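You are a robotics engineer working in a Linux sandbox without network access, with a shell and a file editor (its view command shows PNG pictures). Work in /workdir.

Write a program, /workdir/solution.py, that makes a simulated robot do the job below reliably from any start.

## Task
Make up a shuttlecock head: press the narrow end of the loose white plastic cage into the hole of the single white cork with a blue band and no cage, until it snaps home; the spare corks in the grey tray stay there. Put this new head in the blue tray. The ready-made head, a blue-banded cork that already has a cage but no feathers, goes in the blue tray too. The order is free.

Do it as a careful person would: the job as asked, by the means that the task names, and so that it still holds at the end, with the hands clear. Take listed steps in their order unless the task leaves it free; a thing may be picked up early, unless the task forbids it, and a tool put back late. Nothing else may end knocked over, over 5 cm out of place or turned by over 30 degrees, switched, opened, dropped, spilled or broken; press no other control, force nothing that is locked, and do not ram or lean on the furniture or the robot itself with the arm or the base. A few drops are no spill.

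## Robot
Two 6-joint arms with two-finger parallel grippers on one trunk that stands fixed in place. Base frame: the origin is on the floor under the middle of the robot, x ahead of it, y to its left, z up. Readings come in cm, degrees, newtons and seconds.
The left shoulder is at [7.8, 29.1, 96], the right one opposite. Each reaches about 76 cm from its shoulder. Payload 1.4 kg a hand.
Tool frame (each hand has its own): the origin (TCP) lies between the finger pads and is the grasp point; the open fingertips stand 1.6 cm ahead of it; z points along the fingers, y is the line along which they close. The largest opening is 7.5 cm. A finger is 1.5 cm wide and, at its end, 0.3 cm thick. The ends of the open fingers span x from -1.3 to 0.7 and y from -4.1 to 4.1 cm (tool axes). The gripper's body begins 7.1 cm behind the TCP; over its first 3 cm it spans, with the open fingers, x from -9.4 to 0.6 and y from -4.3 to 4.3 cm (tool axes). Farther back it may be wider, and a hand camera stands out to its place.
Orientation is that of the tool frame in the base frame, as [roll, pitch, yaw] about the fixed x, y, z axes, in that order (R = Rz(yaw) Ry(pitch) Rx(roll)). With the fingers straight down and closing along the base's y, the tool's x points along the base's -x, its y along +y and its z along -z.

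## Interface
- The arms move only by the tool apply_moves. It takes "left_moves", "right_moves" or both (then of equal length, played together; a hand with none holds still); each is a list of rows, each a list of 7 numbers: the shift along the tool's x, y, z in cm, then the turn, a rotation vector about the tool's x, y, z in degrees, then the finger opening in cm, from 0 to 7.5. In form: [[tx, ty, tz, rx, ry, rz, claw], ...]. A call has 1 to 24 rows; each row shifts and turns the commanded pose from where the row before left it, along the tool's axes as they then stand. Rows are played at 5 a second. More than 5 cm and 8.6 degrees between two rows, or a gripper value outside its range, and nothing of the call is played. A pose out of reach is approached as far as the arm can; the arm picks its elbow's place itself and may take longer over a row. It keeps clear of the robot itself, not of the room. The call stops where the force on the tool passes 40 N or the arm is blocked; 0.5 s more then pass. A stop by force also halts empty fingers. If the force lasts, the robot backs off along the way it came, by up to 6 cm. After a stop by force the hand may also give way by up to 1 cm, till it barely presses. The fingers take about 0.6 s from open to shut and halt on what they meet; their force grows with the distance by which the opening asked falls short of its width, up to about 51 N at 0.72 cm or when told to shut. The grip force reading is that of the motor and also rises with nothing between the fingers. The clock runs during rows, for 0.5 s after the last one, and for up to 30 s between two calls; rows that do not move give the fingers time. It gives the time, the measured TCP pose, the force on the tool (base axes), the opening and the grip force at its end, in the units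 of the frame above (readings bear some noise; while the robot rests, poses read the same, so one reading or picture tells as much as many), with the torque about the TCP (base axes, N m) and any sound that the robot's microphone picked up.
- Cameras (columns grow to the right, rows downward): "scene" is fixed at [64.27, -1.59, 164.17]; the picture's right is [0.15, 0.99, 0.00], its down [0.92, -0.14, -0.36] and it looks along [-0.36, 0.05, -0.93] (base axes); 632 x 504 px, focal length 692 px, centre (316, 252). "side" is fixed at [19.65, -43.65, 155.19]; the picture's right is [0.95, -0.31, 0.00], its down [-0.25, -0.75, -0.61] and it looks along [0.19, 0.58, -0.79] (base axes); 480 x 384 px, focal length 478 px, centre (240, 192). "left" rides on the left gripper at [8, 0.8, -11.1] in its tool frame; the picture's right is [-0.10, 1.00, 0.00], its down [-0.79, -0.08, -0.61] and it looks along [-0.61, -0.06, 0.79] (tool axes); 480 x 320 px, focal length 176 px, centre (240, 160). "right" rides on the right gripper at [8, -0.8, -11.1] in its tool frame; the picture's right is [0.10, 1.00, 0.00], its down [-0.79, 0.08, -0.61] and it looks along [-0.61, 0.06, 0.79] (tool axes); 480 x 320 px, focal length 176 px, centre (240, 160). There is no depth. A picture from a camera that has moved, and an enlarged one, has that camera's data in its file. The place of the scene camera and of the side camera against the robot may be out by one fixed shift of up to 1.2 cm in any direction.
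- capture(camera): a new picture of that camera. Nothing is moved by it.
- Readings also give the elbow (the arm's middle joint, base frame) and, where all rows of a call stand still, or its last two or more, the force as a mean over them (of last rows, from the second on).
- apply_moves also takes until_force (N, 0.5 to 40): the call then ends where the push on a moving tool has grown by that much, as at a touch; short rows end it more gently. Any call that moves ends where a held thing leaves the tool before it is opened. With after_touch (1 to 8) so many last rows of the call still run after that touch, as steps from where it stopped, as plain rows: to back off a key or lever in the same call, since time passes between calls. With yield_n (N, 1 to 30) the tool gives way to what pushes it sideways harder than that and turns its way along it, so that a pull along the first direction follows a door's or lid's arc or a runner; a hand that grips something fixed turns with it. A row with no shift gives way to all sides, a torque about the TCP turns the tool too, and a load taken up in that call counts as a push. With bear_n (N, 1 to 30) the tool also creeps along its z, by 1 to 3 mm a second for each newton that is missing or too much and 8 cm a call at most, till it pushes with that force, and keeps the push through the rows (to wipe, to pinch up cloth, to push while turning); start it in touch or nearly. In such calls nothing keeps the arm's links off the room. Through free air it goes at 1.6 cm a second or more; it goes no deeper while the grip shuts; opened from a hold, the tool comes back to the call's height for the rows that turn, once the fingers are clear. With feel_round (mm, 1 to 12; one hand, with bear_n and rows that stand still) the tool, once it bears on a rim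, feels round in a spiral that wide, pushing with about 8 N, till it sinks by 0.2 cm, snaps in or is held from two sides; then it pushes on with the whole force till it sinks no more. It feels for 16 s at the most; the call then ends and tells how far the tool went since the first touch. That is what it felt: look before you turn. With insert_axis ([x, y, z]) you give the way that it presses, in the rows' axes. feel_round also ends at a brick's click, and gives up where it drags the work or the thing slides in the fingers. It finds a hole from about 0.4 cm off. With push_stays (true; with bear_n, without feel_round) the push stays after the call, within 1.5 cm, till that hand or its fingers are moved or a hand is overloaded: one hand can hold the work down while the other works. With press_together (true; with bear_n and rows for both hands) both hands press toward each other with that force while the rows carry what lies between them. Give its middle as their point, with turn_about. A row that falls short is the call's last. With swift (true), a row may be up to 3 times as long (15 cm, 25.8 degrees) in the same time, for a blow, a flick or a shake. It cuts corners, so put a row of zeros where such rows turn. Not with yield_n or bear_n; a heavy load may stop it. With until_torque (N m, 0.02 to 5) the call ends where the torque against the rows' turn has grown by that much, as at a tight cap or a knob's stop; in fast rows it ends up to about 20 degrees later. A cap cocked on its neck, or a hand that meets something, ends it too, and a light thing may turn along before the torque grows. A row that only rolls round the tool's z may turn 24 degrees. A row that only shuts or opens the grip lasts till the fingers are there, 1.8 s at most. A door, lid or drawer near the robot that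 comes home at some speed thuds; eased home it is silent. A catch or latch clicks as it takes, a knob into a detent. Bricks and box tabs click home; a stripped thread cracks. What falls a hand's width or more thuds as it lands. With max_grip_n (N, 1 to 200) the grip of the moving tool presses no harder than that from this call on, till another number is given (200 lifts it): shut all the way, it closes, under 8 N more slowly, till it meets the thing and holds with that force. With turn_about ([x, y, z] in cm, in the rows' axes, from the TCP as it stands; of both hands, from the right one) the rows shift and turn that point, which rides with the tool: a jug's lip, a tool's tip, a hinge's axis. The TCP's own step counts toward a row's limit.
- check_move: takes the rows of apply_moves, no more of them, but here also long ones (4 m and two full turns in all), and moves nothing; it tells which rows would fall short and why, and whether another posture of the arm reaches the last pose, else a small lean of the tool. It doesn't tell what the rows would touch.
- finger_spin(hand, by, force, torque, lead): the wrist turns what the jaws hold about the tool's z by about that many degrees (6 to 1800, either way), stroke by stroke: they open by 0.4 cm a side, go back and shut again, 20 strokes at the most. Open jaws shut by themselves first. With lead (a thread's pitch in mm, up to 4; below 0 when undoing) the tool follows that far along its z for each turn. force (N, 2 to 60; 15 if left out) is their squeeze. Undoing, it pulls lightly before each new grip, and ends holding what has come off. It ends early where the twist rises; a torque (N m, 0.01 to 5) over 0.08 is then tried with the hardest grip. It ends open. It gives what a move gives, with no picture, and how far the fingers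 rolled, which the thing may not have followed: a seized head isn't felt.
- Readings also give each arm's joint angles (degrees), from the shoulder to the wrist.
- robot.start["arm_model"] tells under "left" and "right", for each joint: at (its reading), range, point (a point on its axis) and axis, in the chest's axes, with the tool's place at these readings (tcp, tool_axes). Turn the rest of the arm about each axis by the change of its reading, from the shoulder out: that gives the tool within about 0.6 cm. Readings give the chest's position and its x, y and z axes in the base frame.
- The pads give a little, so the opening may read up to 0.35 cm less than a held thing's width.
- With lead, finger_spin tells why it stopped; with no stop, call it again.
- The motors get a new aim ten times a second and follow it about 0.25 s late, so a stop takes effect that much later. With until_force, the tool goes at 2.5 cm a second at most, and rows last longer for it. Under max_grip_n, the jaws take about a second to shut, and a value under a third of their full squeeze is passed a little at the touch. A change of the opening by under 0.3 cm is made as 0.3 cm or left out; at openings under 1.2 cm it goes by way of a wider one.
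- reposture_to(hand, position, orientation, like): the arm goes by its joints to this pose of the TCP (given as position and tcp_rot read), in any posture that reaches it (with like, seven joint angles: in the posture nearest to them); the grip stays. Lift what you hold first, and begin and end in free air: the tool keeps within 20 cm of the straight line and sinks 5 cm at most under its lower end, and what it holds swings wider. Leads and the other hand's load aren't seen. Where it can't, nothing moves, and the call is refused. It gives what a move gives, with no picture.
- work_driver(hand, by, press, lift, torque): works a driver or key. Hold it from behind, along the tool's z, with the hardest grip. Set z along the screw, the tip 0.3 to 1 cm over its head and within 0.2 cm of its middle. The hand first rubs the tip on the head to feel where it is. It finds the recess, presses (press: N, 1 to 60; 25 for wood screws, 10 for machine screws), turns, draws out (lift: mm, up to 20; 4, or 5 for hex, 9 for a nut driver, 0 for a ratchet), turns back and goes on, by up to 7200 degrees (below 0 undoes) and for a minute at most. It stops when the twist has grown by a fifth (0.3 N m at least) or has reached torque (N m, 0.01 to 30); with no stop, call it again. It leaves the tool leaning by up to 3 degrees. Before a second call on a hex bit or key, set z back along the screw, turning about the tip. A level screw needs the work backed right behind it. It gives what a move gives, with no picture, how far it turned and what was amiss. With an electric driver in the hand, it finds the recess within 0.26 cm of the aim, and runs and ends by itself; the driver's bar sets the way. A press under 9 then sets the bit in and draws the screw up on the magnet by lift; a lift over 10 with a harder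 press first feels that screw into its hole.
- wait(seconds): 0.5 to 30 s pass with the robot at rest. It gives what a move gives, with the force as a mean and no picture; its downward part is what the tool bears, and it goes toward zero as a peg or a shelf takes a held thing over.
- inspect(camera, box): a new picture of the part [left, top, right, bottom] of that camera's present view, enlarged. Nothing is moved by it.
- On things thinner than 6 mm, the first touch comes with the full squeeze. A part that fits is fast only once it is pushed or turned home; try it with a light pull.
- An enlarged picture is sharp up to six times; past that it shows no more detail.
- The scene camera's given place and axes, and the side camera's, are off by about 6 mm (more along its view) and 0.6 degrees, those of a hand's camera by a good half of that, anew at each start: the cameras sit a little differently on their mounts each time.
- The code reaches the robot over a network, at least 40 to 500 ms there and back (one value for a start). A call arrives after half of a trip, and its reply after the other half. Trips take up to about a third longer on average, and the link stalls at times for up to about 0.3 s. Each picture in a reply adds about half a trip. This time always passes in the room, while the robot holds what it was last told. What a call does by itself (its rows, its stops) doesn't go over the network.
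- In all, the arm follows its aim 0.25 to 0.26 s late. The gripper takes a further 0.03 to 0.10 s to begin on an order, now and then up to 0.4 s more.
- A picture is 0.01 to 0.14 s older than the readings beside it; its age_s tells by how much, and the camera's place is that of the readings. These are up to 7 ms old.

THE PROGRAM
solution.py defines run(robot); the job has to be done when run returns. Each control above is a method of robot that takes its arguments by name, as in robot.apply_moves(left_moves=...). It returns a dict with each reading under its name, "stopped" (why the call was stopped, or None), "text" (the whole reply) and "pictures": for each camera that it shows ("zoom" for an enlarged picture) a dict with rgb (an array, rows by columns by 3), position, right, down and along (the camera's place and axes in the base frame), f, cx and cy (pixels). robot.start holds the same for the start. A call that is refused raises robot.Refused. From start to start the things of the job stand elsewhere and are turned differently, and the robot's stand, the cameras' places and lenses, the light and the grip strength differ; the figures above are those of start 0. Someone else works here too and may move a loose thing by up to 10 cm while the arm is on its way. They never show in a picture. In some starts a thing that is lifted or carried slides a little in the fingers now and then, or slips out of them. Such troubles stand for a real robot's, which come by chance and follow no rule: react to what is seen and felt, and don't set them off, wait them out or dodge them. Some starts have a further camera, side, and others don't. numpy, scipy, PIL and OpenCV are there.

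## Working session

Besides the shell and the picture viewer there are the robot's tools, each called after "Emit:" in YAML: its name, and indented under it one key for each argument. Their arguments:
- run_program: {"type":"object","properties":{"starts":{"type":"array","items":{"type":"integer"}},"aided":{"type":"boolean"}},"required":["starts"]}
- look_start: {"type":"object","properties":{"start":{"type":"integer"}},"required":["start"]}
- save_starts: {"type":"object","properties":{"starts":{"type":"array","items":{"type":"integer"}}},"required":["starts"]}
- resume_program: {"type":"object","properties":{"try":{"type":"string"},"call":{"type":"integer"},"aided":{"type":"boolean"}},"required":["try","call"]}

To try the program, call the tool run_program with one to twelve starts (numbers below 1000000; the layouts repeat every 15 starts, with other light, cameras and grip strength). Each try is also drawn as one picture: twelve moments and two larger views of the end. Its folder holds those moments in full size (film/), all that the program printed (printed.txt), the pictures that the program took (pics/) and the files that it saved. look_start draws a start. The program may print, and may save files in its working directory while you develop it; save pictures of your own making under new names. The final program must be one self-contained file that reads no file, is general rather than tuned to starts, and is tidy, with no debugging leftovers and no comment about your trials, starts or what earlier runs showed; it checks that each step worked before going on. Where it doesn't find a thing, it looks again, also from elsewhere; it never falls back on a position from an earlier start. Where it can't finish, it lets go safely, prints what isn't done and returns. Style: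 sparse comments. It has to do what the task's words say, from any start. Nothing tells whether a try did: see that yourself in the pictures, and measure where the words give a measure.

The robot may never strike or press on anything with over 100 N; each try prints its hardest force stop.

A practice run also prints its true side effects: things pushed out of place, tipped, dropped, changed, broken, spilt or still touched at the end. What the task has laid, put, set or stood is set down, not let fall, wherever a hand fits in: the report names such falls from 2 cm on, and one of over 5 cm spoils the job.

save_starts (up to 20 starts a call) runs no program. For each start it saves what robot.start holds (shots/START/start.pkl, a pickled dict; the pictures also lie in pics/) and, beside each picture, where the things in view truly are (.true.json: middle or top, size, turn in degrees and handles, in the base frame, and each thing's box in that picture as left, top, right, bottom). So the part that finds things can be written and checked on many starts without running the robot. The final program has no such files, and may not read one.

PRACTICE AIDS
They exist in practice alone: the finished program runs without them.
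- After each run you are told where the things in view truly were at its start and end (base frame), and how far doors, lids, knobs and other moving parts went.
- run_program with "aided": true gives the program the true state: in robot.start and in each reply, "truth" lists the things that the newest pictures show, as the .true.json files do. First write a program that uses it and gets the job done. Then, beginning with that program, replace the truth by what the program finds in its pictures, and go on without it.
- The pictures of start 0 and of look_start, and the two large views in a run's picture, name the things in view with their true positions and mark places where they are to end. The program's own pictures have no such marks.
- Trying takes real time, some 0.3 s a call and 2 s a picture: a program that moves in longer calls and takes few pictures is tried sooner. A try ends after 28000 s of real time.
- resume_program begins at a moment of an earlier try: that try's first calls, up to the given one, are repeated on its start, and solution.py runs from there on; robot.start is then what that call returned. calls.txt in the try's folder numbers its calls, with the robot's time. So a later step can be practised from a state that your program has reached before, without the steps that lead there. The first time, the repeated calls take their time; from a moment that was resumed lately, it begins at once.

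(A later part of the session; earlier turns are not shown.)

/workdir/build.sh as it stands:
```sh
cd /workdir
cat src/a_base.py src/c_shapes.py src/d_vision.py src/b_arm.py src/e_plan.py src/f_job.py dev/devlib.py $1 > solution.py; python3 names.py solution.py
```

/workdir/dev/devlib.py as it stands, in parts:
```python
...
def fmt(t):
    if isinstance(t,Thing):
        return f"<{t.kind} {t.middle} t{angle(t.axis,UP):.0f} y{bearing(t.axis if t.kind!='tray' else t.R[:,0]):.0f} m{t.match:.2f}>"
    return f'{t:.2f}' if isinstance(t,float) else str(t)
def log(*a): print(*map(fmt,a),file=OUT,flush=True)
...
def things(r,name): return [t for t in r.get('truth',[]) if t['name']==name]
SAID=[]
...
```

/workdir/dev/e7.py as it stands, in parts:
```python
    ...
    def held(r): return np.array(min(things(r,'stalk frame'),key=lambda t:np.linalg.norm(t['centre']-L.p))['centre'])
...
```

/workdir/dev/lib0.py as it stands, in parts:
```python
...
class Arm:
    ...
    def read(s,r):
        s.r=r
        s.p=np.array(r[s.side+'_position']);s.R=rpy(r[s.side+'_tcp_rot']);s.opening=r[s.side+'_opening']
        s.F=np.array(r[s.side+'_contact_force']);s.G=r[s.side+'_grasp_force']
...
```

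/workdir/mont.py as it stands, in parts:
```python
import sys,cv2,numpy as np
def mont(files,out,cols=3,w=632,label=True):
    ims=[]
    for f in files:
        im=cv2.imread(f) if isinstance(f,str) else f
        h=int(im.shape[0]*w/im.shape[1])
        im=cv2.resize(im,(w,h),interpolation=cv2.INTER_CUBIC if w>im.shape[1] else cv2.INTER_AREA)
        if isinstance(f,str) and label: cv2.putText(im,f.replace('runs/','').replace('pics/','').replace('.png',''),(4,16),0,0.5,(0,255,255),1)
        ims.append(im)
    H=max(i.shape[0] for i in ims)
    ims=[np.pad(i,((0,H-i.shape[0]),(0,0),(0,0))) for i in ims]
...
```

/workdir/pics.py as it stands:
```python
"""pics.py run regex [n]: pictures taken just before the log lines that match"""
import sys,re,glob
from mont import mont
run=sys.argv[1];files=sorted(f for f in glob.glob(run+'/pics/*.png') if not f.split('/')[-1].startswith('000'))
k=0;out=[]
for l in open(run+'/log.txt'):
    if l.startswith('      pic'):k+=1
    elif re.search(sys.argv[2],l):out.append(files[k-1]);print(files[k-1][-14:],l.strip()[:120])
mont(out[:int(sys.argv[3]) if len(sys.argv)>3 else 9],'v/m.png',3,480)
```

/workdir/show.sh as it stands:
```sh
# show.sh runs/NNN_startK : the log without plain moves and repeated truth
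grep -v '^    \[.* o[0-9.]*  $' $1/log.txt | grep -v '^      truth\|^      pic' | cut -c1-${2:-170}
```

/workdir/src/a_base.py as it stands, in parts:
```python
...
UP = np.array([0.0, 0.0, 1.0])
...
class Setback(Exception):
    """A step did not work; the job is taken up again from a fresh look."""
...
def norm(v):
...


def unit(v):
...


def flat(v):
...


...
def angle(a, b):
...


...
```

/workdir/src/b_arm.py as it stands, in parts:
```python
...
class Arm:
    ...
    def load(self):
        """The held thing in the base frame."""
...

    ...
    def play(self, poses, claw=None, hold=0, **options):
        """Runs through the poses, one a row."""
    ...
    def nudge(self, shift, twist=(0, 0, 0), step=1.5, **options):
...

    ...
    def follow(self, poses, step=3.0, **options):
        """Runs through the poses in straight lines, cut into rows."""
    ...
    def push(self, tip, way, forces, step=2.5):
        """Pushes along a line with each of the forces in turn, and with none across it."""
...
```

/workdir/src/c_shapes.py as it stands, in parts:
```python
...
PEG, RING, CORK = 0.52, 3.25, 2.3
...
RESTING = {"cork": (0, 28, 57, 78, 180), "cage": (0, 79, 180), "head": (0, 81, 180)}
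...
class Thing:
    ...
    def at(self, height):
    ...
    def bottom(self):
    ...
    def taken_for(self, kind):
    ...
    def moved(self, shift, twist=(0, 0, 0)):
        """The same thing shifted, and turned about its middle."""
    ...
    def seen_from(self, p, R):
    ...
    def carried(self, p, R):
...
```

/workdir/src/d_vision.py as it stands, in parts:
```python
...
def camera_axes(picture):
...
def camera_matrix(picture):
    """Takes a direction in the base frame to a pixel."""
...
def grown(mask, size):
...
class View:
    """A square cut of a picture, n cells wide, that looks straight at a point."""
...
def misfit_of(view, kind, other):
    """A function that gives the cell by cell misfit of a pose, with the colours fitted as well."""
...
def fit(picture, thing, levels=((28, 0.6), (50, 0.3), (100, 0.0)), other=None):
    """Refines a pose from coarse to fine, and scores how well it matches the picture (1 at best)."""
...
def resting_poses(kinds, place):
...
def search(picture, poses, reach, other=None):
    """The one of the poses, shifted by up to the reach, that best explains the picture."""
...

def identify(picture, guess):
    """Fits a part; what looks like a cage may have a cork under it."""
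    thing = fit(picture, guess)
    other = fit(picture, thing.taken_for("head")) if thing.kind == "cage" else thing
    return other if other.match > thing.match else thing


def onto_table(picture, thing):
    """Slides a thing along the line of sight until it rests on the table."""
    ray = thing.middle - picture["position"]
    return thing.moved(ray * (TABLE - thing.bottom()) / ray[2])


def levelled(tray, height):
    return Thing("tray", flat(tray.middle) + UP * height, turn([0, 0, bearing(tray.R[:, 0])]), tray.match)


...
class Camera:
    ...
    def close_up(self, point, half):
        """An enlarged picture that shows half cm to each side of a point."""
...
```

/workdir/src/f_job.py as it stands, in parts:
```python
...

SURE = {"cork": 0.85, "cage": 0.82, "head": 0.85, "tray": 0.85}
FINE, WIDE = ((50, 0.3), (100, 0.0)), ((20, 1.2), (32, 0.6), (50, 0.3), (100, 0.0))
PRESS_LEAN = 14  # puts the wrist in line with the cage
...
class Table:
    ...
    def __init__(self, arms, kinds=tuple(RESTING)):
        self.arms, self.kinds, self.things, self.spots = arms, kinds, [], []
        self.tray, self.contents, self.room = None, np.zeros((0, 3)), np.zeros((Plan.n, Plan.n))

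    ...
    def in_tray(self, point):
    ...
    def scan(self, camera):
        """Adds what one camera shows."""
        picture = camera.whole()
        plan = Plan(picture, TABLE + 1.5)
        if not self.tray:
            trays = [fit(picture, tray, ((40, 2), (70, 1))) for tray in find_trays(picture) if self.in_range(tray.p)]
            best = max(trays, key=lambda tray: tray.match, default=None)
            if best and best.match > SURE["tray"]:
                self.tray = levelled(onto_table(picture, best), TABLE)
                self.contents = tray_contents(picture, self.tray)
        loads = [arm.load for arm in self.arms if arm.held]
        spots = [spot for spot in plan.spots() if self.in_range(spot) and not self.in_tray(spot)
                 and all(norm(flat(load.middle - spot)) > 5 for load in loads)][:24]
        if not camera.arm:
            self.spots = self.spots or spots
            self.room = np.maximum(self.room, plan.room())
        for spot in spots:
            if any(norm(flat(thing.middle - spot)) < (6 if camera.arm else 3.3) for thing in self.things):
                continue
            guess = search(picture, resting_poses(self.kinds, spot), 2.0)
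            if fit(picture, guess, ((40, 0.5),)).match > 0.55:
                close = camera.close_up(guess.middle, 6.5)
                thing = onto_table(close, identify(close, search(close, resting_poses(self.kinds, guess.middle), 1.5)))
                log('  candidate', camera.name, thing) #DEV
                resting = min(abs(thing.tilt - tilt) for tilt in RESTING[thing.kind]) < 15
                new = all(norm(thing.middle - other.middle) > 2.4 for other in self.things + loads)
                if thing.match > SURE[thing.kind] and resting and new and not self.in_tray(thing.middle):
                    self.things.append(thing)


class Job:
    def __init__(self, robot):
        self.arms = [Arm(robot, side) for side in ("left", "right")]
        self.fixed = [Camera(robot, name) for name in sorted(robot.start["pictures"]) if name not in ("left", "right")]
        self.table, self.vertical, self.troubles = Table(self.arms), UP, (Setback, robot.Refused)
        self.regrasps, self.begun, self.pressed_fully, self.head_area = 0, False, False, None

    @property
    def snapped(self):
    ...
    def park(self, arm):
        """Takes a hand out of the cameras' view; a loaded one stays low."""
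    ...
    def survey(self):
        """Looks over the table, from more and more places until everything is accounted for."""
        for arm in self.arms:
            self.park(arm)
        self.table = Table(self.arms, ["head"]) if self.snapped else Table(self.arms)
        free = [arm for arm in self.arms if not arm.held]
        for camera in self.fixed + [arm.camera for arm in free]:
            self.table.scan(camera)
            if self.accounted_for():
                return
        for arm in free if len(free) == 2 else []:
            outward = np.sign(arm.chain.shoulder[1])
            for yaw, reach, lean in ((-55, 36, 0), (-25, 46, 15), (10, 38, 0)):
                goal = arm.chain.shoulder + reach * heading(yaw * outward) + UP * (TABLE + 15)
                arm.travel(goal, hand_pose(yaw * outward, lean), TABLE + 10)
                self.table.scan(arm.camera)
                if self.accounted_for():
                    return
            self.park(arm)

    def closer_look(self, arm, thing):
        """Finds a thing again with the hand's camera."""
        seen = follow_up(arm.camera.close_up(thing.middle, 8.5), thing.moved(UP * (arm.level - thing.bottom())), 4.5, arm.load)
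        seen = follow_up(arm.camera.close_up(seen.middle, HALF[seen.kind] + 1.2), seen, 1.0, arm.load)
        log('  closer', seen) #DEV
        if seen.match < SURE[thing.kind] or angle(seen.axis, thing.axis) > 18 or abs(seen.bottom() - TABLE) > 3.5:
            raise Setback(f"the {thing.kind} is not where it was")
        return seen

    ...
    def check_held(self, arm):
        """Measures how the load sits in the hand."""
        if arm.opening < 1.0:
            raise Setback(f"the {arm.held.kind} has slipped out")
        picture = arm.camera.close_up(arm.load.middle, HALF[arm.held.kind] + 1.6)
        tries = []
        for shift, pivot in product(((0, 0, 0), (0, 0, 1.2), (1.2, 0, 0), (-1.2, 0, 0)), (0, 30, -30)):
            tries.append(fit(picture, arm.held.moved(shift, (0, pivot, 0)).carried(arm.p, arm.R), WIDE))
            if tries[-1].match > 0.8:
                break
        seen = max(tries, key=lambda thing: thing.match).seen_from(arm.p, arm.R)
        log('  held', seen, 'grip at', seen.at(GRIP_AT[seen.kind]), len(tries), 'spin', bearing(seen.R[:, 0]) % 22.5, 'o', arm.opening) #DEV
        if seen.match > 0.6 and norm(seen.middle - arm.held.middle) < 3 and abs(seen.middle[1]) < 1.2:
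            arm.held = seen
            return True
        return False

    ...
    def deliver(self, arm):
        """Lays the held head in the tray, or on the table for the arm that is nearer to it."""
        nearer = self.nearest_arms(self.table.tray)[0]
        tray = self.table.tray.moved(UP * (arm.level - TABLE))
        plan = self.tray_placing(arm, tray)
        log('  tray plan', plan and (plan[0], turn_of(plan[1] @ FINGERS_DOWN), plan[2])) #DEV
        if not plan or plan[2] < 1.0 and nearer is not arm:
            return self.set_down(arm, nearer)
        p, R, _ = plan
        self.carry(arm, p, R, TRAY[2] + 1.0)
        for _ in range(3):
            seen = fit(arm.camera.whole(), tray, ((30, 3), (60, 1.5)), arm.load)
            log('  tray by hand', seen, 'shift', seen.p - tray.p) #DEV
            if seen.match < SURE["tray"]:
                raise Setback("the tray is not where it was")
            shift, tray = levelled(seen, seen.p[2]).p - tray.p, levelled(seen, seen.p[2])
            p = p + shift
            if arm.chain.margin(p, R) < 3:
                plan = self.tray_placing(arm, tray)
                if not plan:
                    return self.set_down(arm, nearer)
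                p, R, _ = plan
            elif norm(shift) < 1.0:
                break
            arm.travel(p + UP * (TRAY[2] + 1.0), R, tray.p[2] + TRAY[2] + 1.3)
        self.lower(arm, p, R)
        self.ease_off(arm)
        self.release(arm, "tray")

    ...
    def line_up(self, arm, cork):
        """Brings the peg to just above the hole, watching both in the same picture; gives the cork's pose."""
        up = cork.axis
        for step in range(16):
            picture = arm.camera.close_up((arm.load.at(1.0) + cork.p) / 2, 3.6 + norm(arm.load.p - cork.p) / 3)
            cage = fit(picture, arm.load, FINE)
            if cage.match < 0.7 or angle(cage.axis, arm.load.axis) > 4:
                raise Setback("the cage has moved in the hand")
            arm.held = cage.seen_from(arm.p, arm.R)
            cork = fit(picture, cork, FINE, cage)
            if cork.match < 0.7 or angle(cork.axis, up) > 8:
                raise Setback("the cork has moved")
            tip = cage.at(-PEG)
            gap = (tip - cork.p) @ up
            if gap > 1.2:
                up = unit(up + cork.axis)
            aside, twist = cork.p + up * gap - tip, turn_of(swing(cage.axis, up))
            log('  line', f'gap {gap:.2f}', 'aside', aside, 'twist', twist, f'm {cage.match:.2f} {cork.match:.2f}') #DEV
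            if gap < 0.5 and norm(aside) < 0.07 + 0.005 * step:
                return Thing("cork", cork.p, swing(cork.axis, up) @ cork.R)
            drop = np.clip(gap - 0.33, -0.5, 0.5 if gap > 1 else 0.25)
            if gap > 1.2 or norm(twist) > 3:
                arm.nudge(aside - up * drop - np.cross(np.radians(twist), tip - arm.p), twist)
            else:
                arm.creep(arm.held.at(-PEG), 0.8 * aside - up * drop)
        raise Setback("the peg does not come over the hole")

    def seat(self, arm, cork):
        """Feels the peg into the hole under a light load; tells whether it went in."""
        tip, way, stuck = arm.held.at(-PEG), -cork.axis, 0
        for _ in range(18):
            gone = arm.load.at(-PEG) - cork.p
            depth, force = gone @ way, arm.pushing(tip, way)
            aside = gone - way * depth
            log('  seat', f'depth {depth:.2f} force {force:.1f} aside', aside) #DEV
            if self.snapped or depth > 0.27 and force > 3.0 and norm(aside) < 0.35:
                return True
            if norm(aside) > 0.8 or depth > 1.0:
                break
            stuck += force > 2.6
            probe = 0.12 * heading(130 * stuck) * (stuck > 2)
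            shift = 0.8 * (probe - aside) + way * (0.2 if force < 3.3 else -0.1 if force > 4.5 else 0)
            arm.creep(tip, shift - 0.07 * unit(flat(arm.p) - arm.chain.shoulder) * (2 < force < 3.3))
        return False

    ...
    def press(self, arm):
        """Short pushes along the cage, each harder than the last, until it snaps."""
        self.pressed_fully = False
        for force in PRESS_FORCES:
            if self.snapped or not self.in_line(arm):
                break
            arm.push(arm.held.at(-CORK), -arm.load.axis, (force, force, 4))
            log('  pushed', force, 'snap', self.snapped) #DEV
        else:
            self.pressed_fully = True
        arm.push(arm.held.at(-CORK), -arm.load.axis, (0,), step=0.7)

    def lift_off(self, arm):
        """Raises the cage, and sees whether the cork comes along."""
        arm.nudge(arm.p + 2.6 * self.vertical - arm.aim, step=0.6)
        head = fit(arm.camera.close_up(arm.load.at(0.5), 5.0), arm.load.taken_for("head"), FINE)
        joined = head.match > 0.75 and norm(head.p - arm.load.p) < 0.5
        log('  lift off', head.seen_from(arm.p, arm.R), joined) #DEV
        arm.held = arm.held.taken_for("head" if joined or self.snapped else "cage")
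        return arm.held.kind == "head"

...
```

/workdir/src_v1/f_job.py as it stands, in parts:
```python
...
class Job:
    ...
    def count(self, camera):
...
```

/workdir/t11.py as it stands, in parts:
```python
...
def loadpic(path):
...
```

View /workdir/v/m.png

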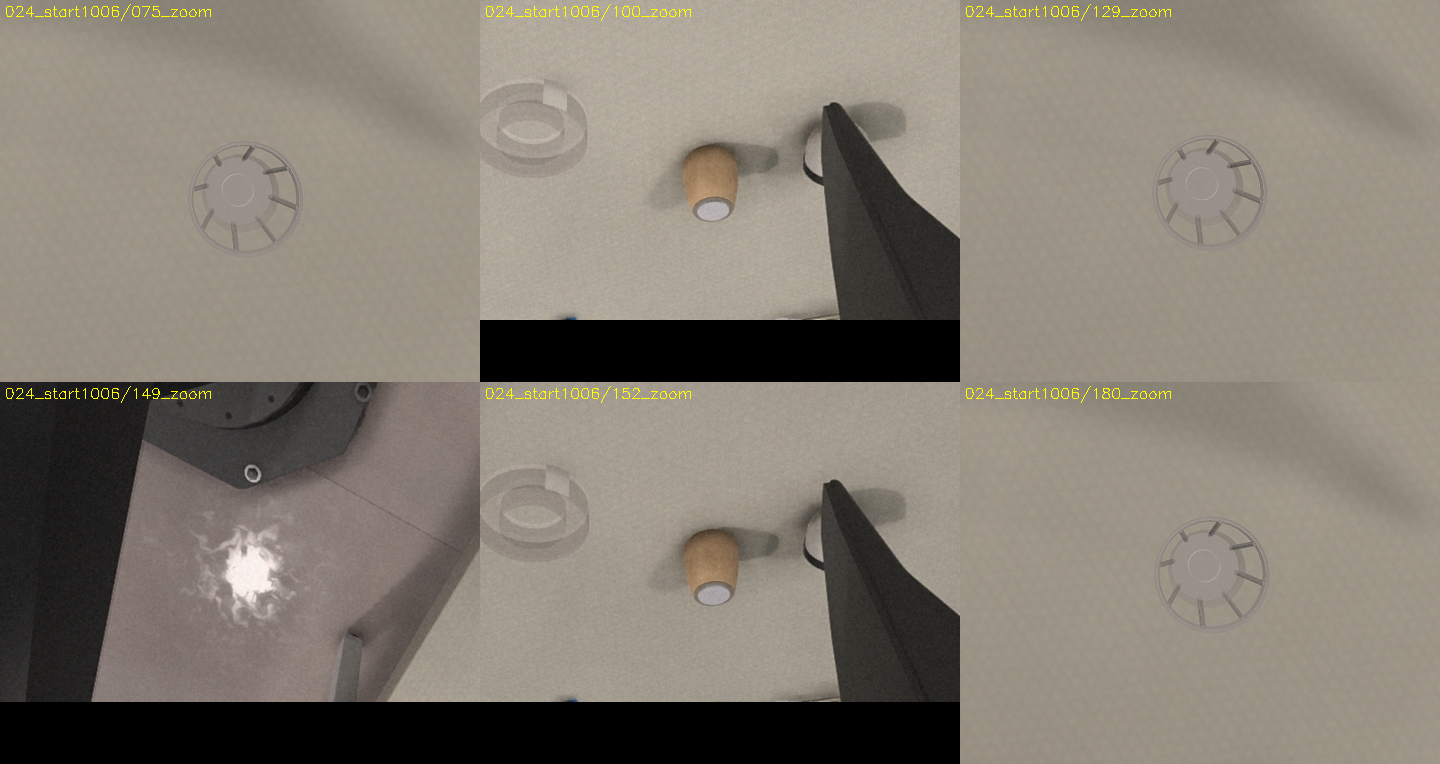

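```bash
cd /workdir && python3 - <<'EOF'
import re,glob,collections
H=collections.defaultdict(list)
for f in sorted(glob.glob('runs/02[1-4]_*/log.txt')):
    for l in open(f):
        m=re.match(r'  candidate (\w+) <(\w+) \[(.*?)\] t(\d+) y(-?\d+) m(-?[\d.]+)>',l)
        if m and 0.74<float(m[6])<0.955: H[(f[5:-8],m[1],m[2],tuple(round(float(v)) for v in m[3].split()[:2]))].append((int(m[4]),float(m[6])))
for k,v in H.items(): print(*k,v[:3])
print()
for f in sorted(glob.glob('runs/02[1-4]_*/log.txt')):
    out=[];line=[];seat=[];push=[]
    for l in open(f):
        if l.startswith('  line'): line.append(l)
        elif l.startswith('  seat'): seat.append(l)
        elif l.startswith('  pushed'): push.append(l.split()[1])
        elif l.startswith('  lift off'):
            gaps=[float(x.split()[2]) for x in line]
            out.append(f"[n{len(line)} min{min(gaps):.2f} end{gaps[-1]:.2f} seat{len(seat)} d{seat[-1].split()[2]} F{push[-1] if push else '-'} {l.split()[-1][0]}]" if line else '[?]');line=[];seat=[];push=[]
    print(f[5:-8],*out)
EOF
```

```text
021_start5 scene head (38, -6) [(82, 0.95)]
022_start7 scene head (38, 3) [(83, 0.95)]
022_start9 scene head (40, -1) [(81, 0.95)]
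023_start223 scene cork (46, 20) [(176, 0.84), (175, 0.8)]
023_start223 left cork (66, 6) [(71, 0.77)]
024_start1005 scene head (38, -2) [(82, 0.93)]
024_start1006 scene cork (45, 21) [(173, 0.86), (173, 0.86), (173, 0.87)]
024_start1006 left head (21, -2) [(158, 0.86), (159, 0.86)]
024_start1007 scene cork (46, 21) [(176, 0.79)]

021_start1 [n8 min0.27 end0.27 seat11 d0.33 F20 T]
021_start2 [n9 min0.14 end0.27 seat9 d0.37 F20 F]
021_start4
021_start5 [n8 min0.24 end0.30 seat8 d0.33 F17 T]
021_start6 [n10 min0.21 end0.30 seat9 d0.38 F26 T]
021_start8 [n15 min0.07 end0.36 seat8 d0.40 F23 T]
022_start14 [n9 min0.19 end0.19 seat18 d-0.09 F- F] [n8 min0.26 end0.26 seat6 d0.33 F23 T]
022_start2 [n9 min0.22 end0.22 seat14 d0.30 F23 F]
022_start4 [n8 min0.39 end0.39 seat12 d0.40 F23 T]
022_start6 [n13 min0.22 end0.25 seat17 d0.46 F26 T]
022_start7 [n9 min0.16 end0.17 seat8 d0.47 F23 T]
022_start9 [n9 min0.34 end0.34 seat6 d0.31 F20 T]
023_start10 [n8 min0.48 end0.48 seat8 d0.34 F20 T]
023_start11 [n7 min0.48 end0.48 seat12 d0.37 F17 F]
023_start115 [n8 min0.22 end0.22 seat8 d0.37 F23 T]
023_start12 [n10 min0.19 end0.23 seat7 d0.27 F17 T]
023_start13 [n9 min0.36 end0.36 seat8 d0.43 F23 F]
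023_start223 [n8 min0.36 end0.42 seat7 d0.39 F17 F]
024_start1005 [n10 min0.25 end0.25 seat8 d0.34 F17 T]
024_start1006 [n12 min0.22 end0.26 seat9 d0.37 F20 T]
024_start1007 [n11 min0.11 end0.14 seat8 d0.34 F20 F]
024_start1008 [n7 min0.45 end0.45 seat8 d0.42 F20 T]
024_start1009 [n10 min0.12 end0.17 seat8 d0.46 F26 T]
024_start1010 [n11 min0.13 end0.13 seat6 d0.40 F17 T]
024_start1011 [n7 min0.29 end0.29 seat6 d0.31 F20 T]
024_start1012 [n10 min0.23 end0.24 seat14 d0.44 F26 T]
024_start1013 [n14 min0.16 end0.31 seat18 d0.27 F- F] [n12 min0.20 end0.30 seat7 d0.31 F23 T]
024_start1014 [n7 min0.45 end0.45 seat16 d0.35 F23 T]
024_start1017 [n11 min0.13 end0.13 seat18 d-0.10 F- F] [n9 min0.20 end0.22 seat15 d0.36 F23 T]
024_start1019 [n7 min0.43 end0.43 seat7 d0.31 F20 T]
```

```bash
cd /workdir && cp -r src src_v3 && python3 - <<'EOF'
p='src/d_vision.py';s=open(p).read()
old=s[s.index('def identify('):s.index('def onto_table(')]
s=s.replace(old,'')
new='''def identify(picture, kinds, place):
    """The part that best explains a close-up; what looks like a cage may have a cork under it."""
    fits = [fit(picture, search(picture, resting_poses(kinds, place), 1.5))]
    others = [kind for kind in kinds if kind != fits[0].kind]
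    if others and 0.6 < fits[0].match < 0.92:
        fits.append(fit(picture, search(picture, resting_poses(others, place), 1.5)))
    fits += [fit(picture, thing.taken_for("head")) for thing in fits if thing.kind == "cage"]
    return onto_table(picture, max(fits, key=lambda thing: thing.match))


'''
s=s.replace('def levelled(',new+'def levelled(')
open(p,'w').write(s)

p='src/f_job.py';s=open(p).read()
s=s.replace('''SURE = {"cork": 0.85, "cage": 0.82, "head": 0.85, "tray": 0.85}
''','''SURE, LIKELY = 0.9, 0.83  # how well a thing has to match its picture
''')
s=s.replace('self.arms, self.kinds, self.things, self.spots = arms, kinds, [], []','self.arms, self.kinds, self.things, self.doubtful, self.spots = arms, kinds, [], [], []')
s=s.replace('best.match > SURE["tray"]','best.match > LIKELY').replace('seen.match < SURE["tray"]','seen.match < LIKELY').replace('seen.match < SURE[thing.kind]','seen.match < LIKELY')
old=s[s.index('                close = camera.close_up(guess.middle, 6.5)'):s.index('class Job:')]
new='''                thing = identify(camera.close_up(guess.middle, 6.5), self.kinds, guess.middle)
                log('  candidate', camera.name, thing) #DEV
                resting = min(abs(thing.tilt - tilt) for tilt in RESTING[thing.kind]) < 15
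                if thing.match > LIKELY and resting and self.is_new(thing):
                    (self.things if thing.match > SURE else self.doubtful).append(thing)

    def is_new(self, thing):
        known = self.things + [arm.load for arm in self.arms if arm.held]
        return not self.in_tray(thing.middle) and all(norm(thing.middle - other.middle) > 2.4 for other in known)

    def admit_doubtful(self):
        for thing in sorted(self.doubtful, key=lambda thing: -thing.match):
            if self.is_new(thing):
                self.things.append(thing)


'''
s=s.replace(old,new)
s=s.replace('''            self.park(arm)

    def closer_look''','''            self.park(arm)
        self.table.admit_doubtful()

    def closer_look''')
s=s.replace('''            self.pressed_fully = True
        arm.push(arm.held.at(-CORK), -arm.load.axis, (0,), step=0.7)
''','''            self.pressed_fully = True
''')
s=s.replace('''        """Raises the cage, and sees whether the cork comes along."""
''','''        """Raises the cage, and sees whether the cork comes along."""
        arm.follow([(arm.p, arm.R)], step=0.7)
''')
s=s.replace('if gap < 0.5 and norm(aside)','if gap < 0.6 and norm(aside)').replace('np.clip(gap - 0.33, -0.5, 0.5 if gap > 1 else 0.25)','np.clip(gap - 0.48, -0.5, 0.5 if gap > 1.3 else 0.25)')
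s=s.replace('for _ in range(18):\n            gone','for _ in range(19):\n            gone')
open(p,'w').write(s)
EOF
cat > dev/drops.py <<'EOF'

DROPPED=set();_carry=Job.carry
def _dropping(self,arm,p,R,above):
    kind=arm.held.kind
    key=(kind,self.snapped)
    if key in DROPPED:return _carry(self,arm,p,R,above)
    DROPPED.add(key)
    rng=np.random.default_rng(int(abs(arm.p[0])*1000))
    t=rng.uniform(0.15,0.6)
    _carry(self,arm,arm.p+t*flat(p-arm.p)-2.6*UP,arm.R,3.5)
    if kind!='head':arm.nudge((0,0,0),arm.R[:,1]*rng.choice([-1,1])*rng.uniform(20,35))
    log('DROP',kind,'from',arm.load.bottom()-arm.level)
    arm.play([],claw=round(arm.opening+1.5,2),hold=4)
    arm.nudge(3*UP)
    arm.play([],claw=0.0,hold=6)
    raise Setback('dev drop')
Job.carry=_dropping
def repeated(t):
    SAID.append(str(t));return SAID.count(str(t))>4
EOF
bash build.sh dev/drops.py; grep -n "SURE\|LIKELY" src/*.py | cut -c1-140; grep -h "lift off" runs/02[34]*/log.txt | grep False
```

```text
undefined: []
src/f_job.py:3:SURE, LIKELY = 0.9, 0.83  # how well a thing has to match its picture
src/f_job.py:52:            if best and best.match > LIKELY:
src/f_job.py:69:                if thing.match > LIKELY and resting and self.is_new(thing):
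src/f_job.py:70:                    (self.things if thing.match > SURE else self.doubtful).append(thing)
src/f_job.py:156:        if seen.match < LIKELY or angle(seen.axis, thing.axis) > 18 or abs(seen.bottom() - TABLE) > 3.5:
src/f_job.py:322:            if seen.match < LIKELY:
  lift off <head [ 0.5  -0.03  2.52] t166 y177 m0.66> False
  lift off <head [ 0.63 -0.02  2.05] t171 y-180 m0.58> False
  lift off <head [0.63 0.11 1.91] t171 y-158 m0.51> False
  lift off <head [ 0.34 -0.02  2.56] t168 y-179 m0.68> False
  lift off <head [ 0.61 -0.05  2.55] t165 y177 m-0.07> False
  lift off <head [1.65 0.03 1.26] t157 y179 m-0.05> False
```

```bash
cd /workdir && python3 - <<'EOF'
import subprocess,glob
from mont import mont
out=[]
for run in ['runs/023_start11','runs/023_start13','runs/023_start223','runs/024_start1007','runs/024_start1013','runs/024_start1008']:
    files=sorted(f for f in glob.glob(run+'/pics/*.png') if not f.split('/')[-1].startswith('000'))
    k=0
    for l in open(run+'/log.txt'):
        if l.startswith('      pic'):k+=1
        elif 'lift off' in l:out.append(files[k-1]);break
mont(out,'v/m.png',3,400)
EOF
```

```text
(no output)
```

View /workdir/v/m.png

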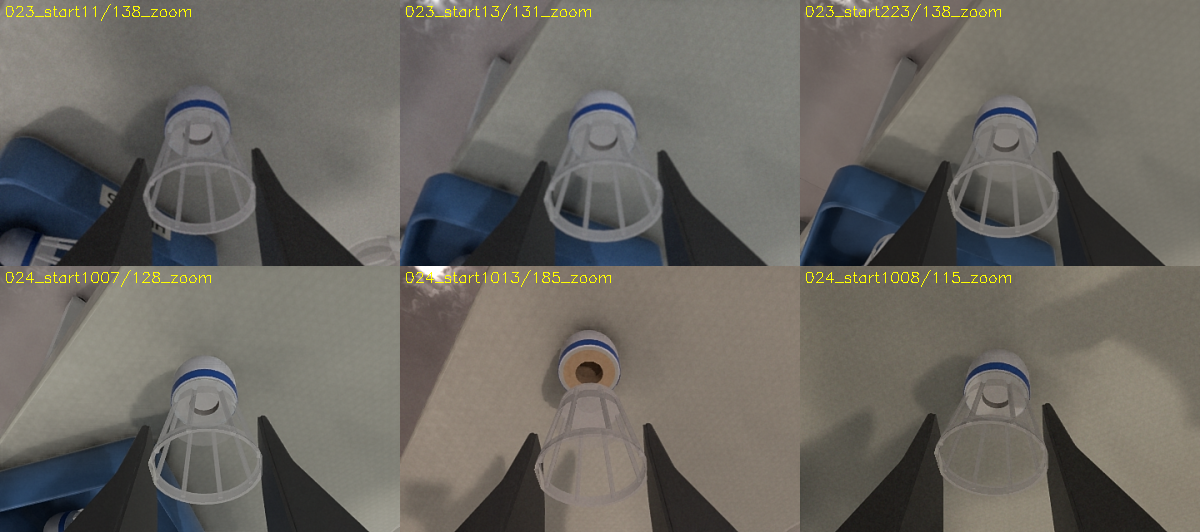

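```bash
cd /workdir && cat > t21.py <<'EOF'
import sys;sys.argv=sys.argv[:1]
exec(open('/workdir/t11.py').read().split("if __name__")[0])
init=View.__init__
def init2(self,*a):
    init(self,*a)
    broad=int(0.8/self.cell)*2+1;rib=int(0.2/self.cell)*2+1
    solid=~grown(~grown((self.chroma>0.2)|~self.lit,rib),rib)
    self.clear&=~(grown(~grown(~solid,broad),broad+4)&grown(self.chroma>0.13,3))
tiles=[]
for f in ['023_start11/pics/138','023_start13/pics/131','023_start223/pics/138','024_start1007/pics/128','024_start1008/pics/115']:
    pic=loadpic(f'/workdir/runs/{f}_zoom.png')
    ray=np.linalg.solve(camera_matrix(pic),[240,160,1])
    g=Thing('head',pic['position']+unit(ray)*15.5-0.5*UP,np.eye(3))
    View.__init__=init2
    b=fit(pic,search(pic,[g],2.0),WIDE);v2=View(pic,b.middle,4,100)
    View.__init__=init
    a=fit(pic,b,FINE);v1=View(pic,b.middle,4,100)
    print(f,fmt(a),fmt(b))
    tiles.append(np.vstack([np.clip(np.dstack([v.blue*600+100,v.light*200,v.light*200])*(0.25+0.75*v.clear[...,None]),0,255) for v in (v1,v2)]))
cv2.imwrite('m.png',cv2.resize(np.hstack(tiles).astype(np.uint8),None,fx=2,fy=2))
EOF
python3 t21.py; bash show.sh runs/023_start11 150 | grep -B4 -A1 'SETBACK'
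```

```text
023_start11/pics/138 <head [37.68  0.99 79.94] t2 y-50 m0.66> <head [37.69  0.98 79.91] t2 y-50 m0.68>
023_start13/pics/131 <head [32.91  0.62 81.05] t3 y146 m0.58> <head [32.96  0.57 80.96] t3 y145 m0.47>
023_start223/pics/138 <head [33.43  0.41 80.59] t3 y153 m0.57> <head [33.53  0.3  80.38] t3 y153 m0.55>
024_start1007/pics/128 <head [34.74  0.45 80.07] t1 y-106 m0.68> <head [34.78  0.41 80.  ] t1 y-101 m0.78>
024_start1008/pics/115 <head [40.9   7.34 80.11] t2 y55 m0.97> <head [40.9   7.34 80.11] t2 y55 m0.97>
  track <cage [44.76 20.05 77.16] t1 y-69 m0.98> shift [-0.03  0.01  0.01]
  picked; level 75.03 mount [array([ 0.04,  0.16, -0.09])]
  held <cage [ 0.17 -0.04  1.85] t165 y177 m0.98> grip at [-0.25 -0.02  0.25] 1 spin 11.11 o 3.82
  held <cage [0.85 0.01 1.04] t174 y-2 m0.78> grip at [ 1.01  0.   -0.61] 12 spin 16.12 o 3.82
SETBACK the cage has slid in the fingers
  held <cage [ 0.37 -0.04  1.62] t172 y-172 m0.87> grip at [ 0.13 -0.07 -0.01] 4 spin 12.15 o 3.82
```

View /workdir/v/m.png

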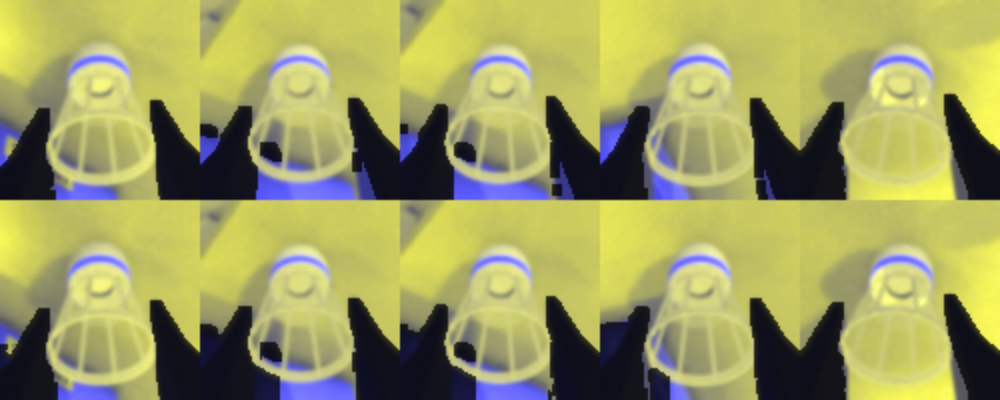

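```bash
cd /workdir && python3 pics.py runs/023_start11 'held <cage' 6; awk '/held <cage/{n++} n>=1&&n<=3' runs/023_start11/log.txt | grep 'truth\|held\|\] l' | cut -c1-170 | head -14
```

```text
s/082_zoom.png held <cage [ 0.17 -0.04  1.85] t165 y177 m0.98> grip at [-0.25 -0.02  0.25] 1 spin 11.11 o 3.82
s/086_zoom.png held <cage [0.85 0.01 1.04] t174 y-2 m0.78> grip at [ 1.01  0.   -0.61] 12 spin 16.12 o 3.82
s/090_zoom.png held <cage [ 0.37 -0.04  1.62] t172 y-172 m0.87> grip at [ 0.13 -0.07 -0.01] 4 spin 12.15 o 3.82
s/098_zoom.png held <cage [ 0.23 -0.03  1.77] t165 y179 m0.89> grip at [-0.2  -0.02  0.18] 1 spin 12.83 o 3.82
  held <cage [ 0.17 -0.04  1.85] t165 y177 m0.98> grip at [-0.25 -0.02  0.25] 1 spin 11.11 o 3.82
    [102.8] l p[43.9  20.3  83.77] lag[-0.4   0.05 -0.83] Fz-4.0 o3.82  
    [106.0] l p[38.98 -0.95 84.93] lag[0.15 0.23 0.15] Fz-1.4 o3.82  
      truth: blue [37.9, 0.7, 76.1] y84 t0; head [37.4, -14.4, 76.7] y-24 t81; stal [39.3, -1.1, 82.7] y-118 t1; stal [39.9, -13.5, 77.1] y-24 t81
  held <cage [0.85 0.01 1.04] t174 y-2 m0.78> grip at [ 1.01  0.   -0.61] 12 spin 16.12 o 3.82
    [111.6] l p[39.06 -1.02 84.97] lag[ 0.11 -0.03  0.03] Fz1.1 o3.82  
    [112.6] l p[39.06 -1.02 84.96] lag[ 0.11 -0.03  0.02] Fz0.3 o3.82  
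  held <cage [ 0.37 -0.04  1.62] t172 y-172 m0.87> grip at [ 0.13 -0.07 -0.01] 4 spin 12.15 o 3.82
    [119.8] l p[41.58 24.45 83.82] lag[ 0.23 -0.46  0.07] Fz2.0 o3.82  
      truth: blue [37.9, 0.7, 76.1] y84 t0; head [37.4, -14.4, 76.7] y-24 t81; stal [41.3, 25.4, 81.8] y-142 t43
    [128.1] l p[39.33 -1.23 84.8 ] lag[0.09 0.22 0.2 ] Fz-1.2 o3.82  
      truth: blue [37.9, 0.7, 76.1] y84 t0; head [37.4, -14.4, 76.7] y-24 t81; stal [39.5, -1.2, 82.5] y-118 t8; stal [39.9, -13.5, 77.1] y-24 t81
```

View /workdir/v/m.png

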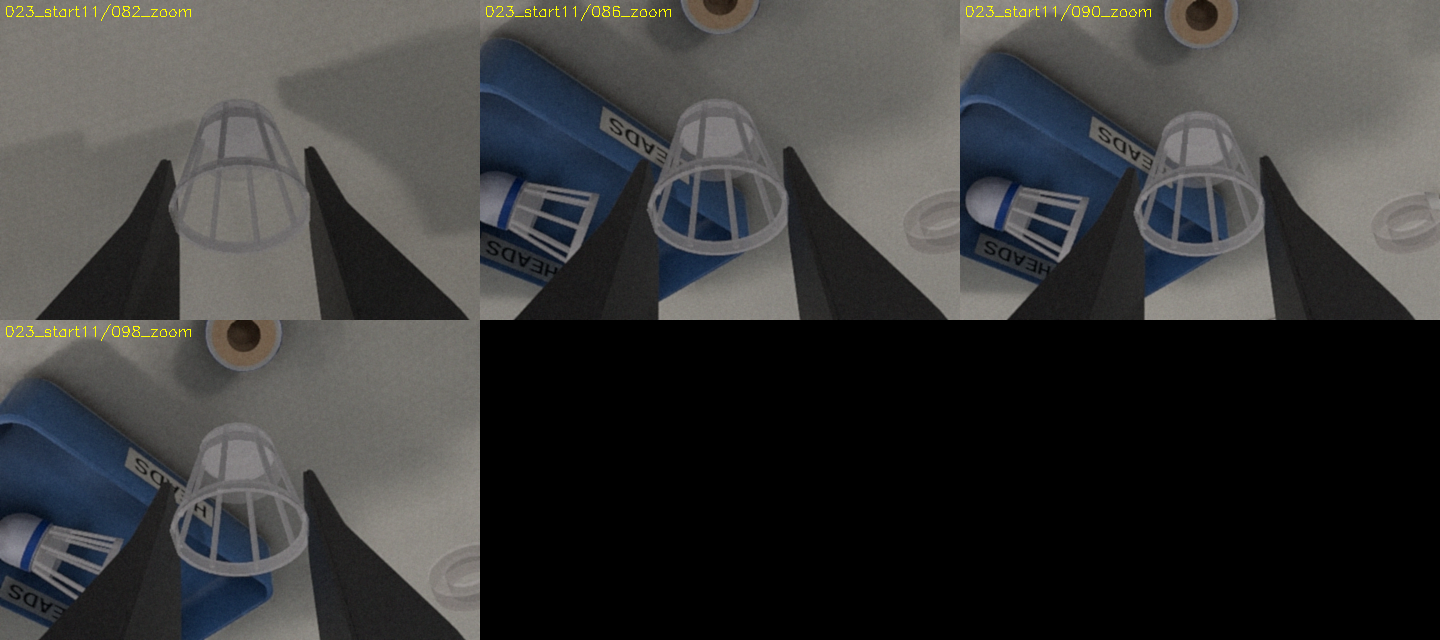

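```bash
cd /workdir && cat > t22.py <<'EOF'
import sys;sys.argv=sys.argv[:1]
exec(open('/workdir/t11.py').read().split("if __name__")[0])
P=[loadpic(f'/workdir/runs/023_start11/pics/{k}_zoom.png') for k in ('082','086','090','098')]
pic=P[0];ray=np.linalg.solve(camera_matrix(pic),[240,160,1])
g=Thing('cage',pic['position']+unit(ray)*15-1.6*UP,np.eye(3))
b=fit(pic,search(pic,[g],2.0),WIDE);rel=b.seen_from(pic['position'],camera_axes(pic).T);print(fmt(b))
tiles=[]
for pic in P:
    g=rel.carried(pic['position'],camera_axes(pic).T)
    for name,lv in (('fine',FINE),('100',FINE[1:]),('wide',WIDE)):
        a=fit(pic,g,lv);print(name,f'{a.match:.2f}',a.middle-g.middle,f'{angle(a.axis,g.axis):.1f}',end=' | ')
    print()
    v=View(pic,g.middle,3.1,100);use=misfit_of(v,'cage',None)[1]
    tiles.append(np.vstack([np.clip(v.chroma*900+100,0,255)*(0.2+0.8*use),np.clip(v.light*150,0,255)]))
cv2.imwrite('m.png',cv2.resize(np.hstack(tiles).astype(np.uint8),None,fx=2.5,fy=2.5))
EOF
python3 t22.py
```

```text
<cage [44.03 20.16 78.33] t2 y-31 m0.98>
fine 0.98 [ 0.  0. -0.] 0.0 | 100 0.98 [-0.  0.  0.] 0.0 | wide 0.98 [ 0. -0. -0.] 0.0 | 
fine 0.90 [-0.05  0.05  0.06] 1.1 | 100 0.91 [-0.04  0.05  0.05] 1.1 | wide 0.73 [-0.24  0.48  1.04] 29.8 | 
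fine 0.89 [-0.08  0.08  0.09] 1.0 | 100 0.89 [-0.08  0.08  0.09] 1.0 | wide 0.74 [-0.27  0.49  1.05] 29.4 | 
fine 0.89 [-0.04  0.05  0.07] 0.6 | 100 0.89 [-0.05  0.05  0.08] 0.5 | wide 0.89 [-0.04  0.05  0.07] 0.6 | 
```

View /workdir/v/m.png

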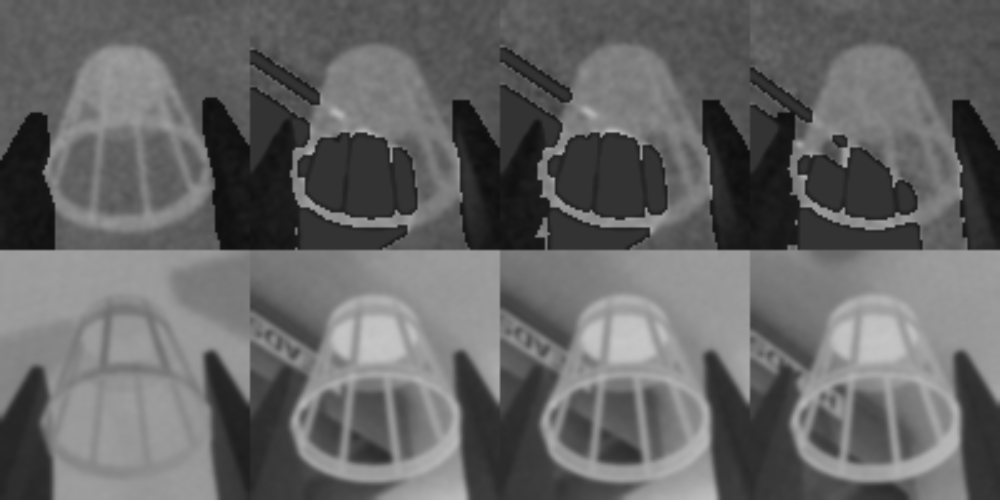

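```bash
cd /workdir && python3 - <<'EOF'
p='src/f_job.py';s=open(p).read()
old=s[s.index('        tries = []\n'):s.index('        seen = max(tries')]
new='''        tries = [fit(picture, arm.load, FINE)]
        for shift, pivot in product(((0, 0, 0), (0, 0, 1.2), (1.2, 0, 0), (-1.2, 0, 0)), (0, 30, -30)):
            if tries[-1].match > 0.86:
                break
            tries.append(fit(picture, arm.held.moved(shift, (0, pivot, 0)).carried(arm.p, arm.R), WIDE))
'''
s=s.replace(old,new)
s=s.replace('joined = head.match > 0.75 and norm(head.p - arm.load.p) < 0.5','joined = head.match > 0.45 and norm(head.p - arm.load.p) < 0.8')
open(p,'w').write(s)
EOF
bash build.sh dev/drops.py
```

```text
undefined: []
```

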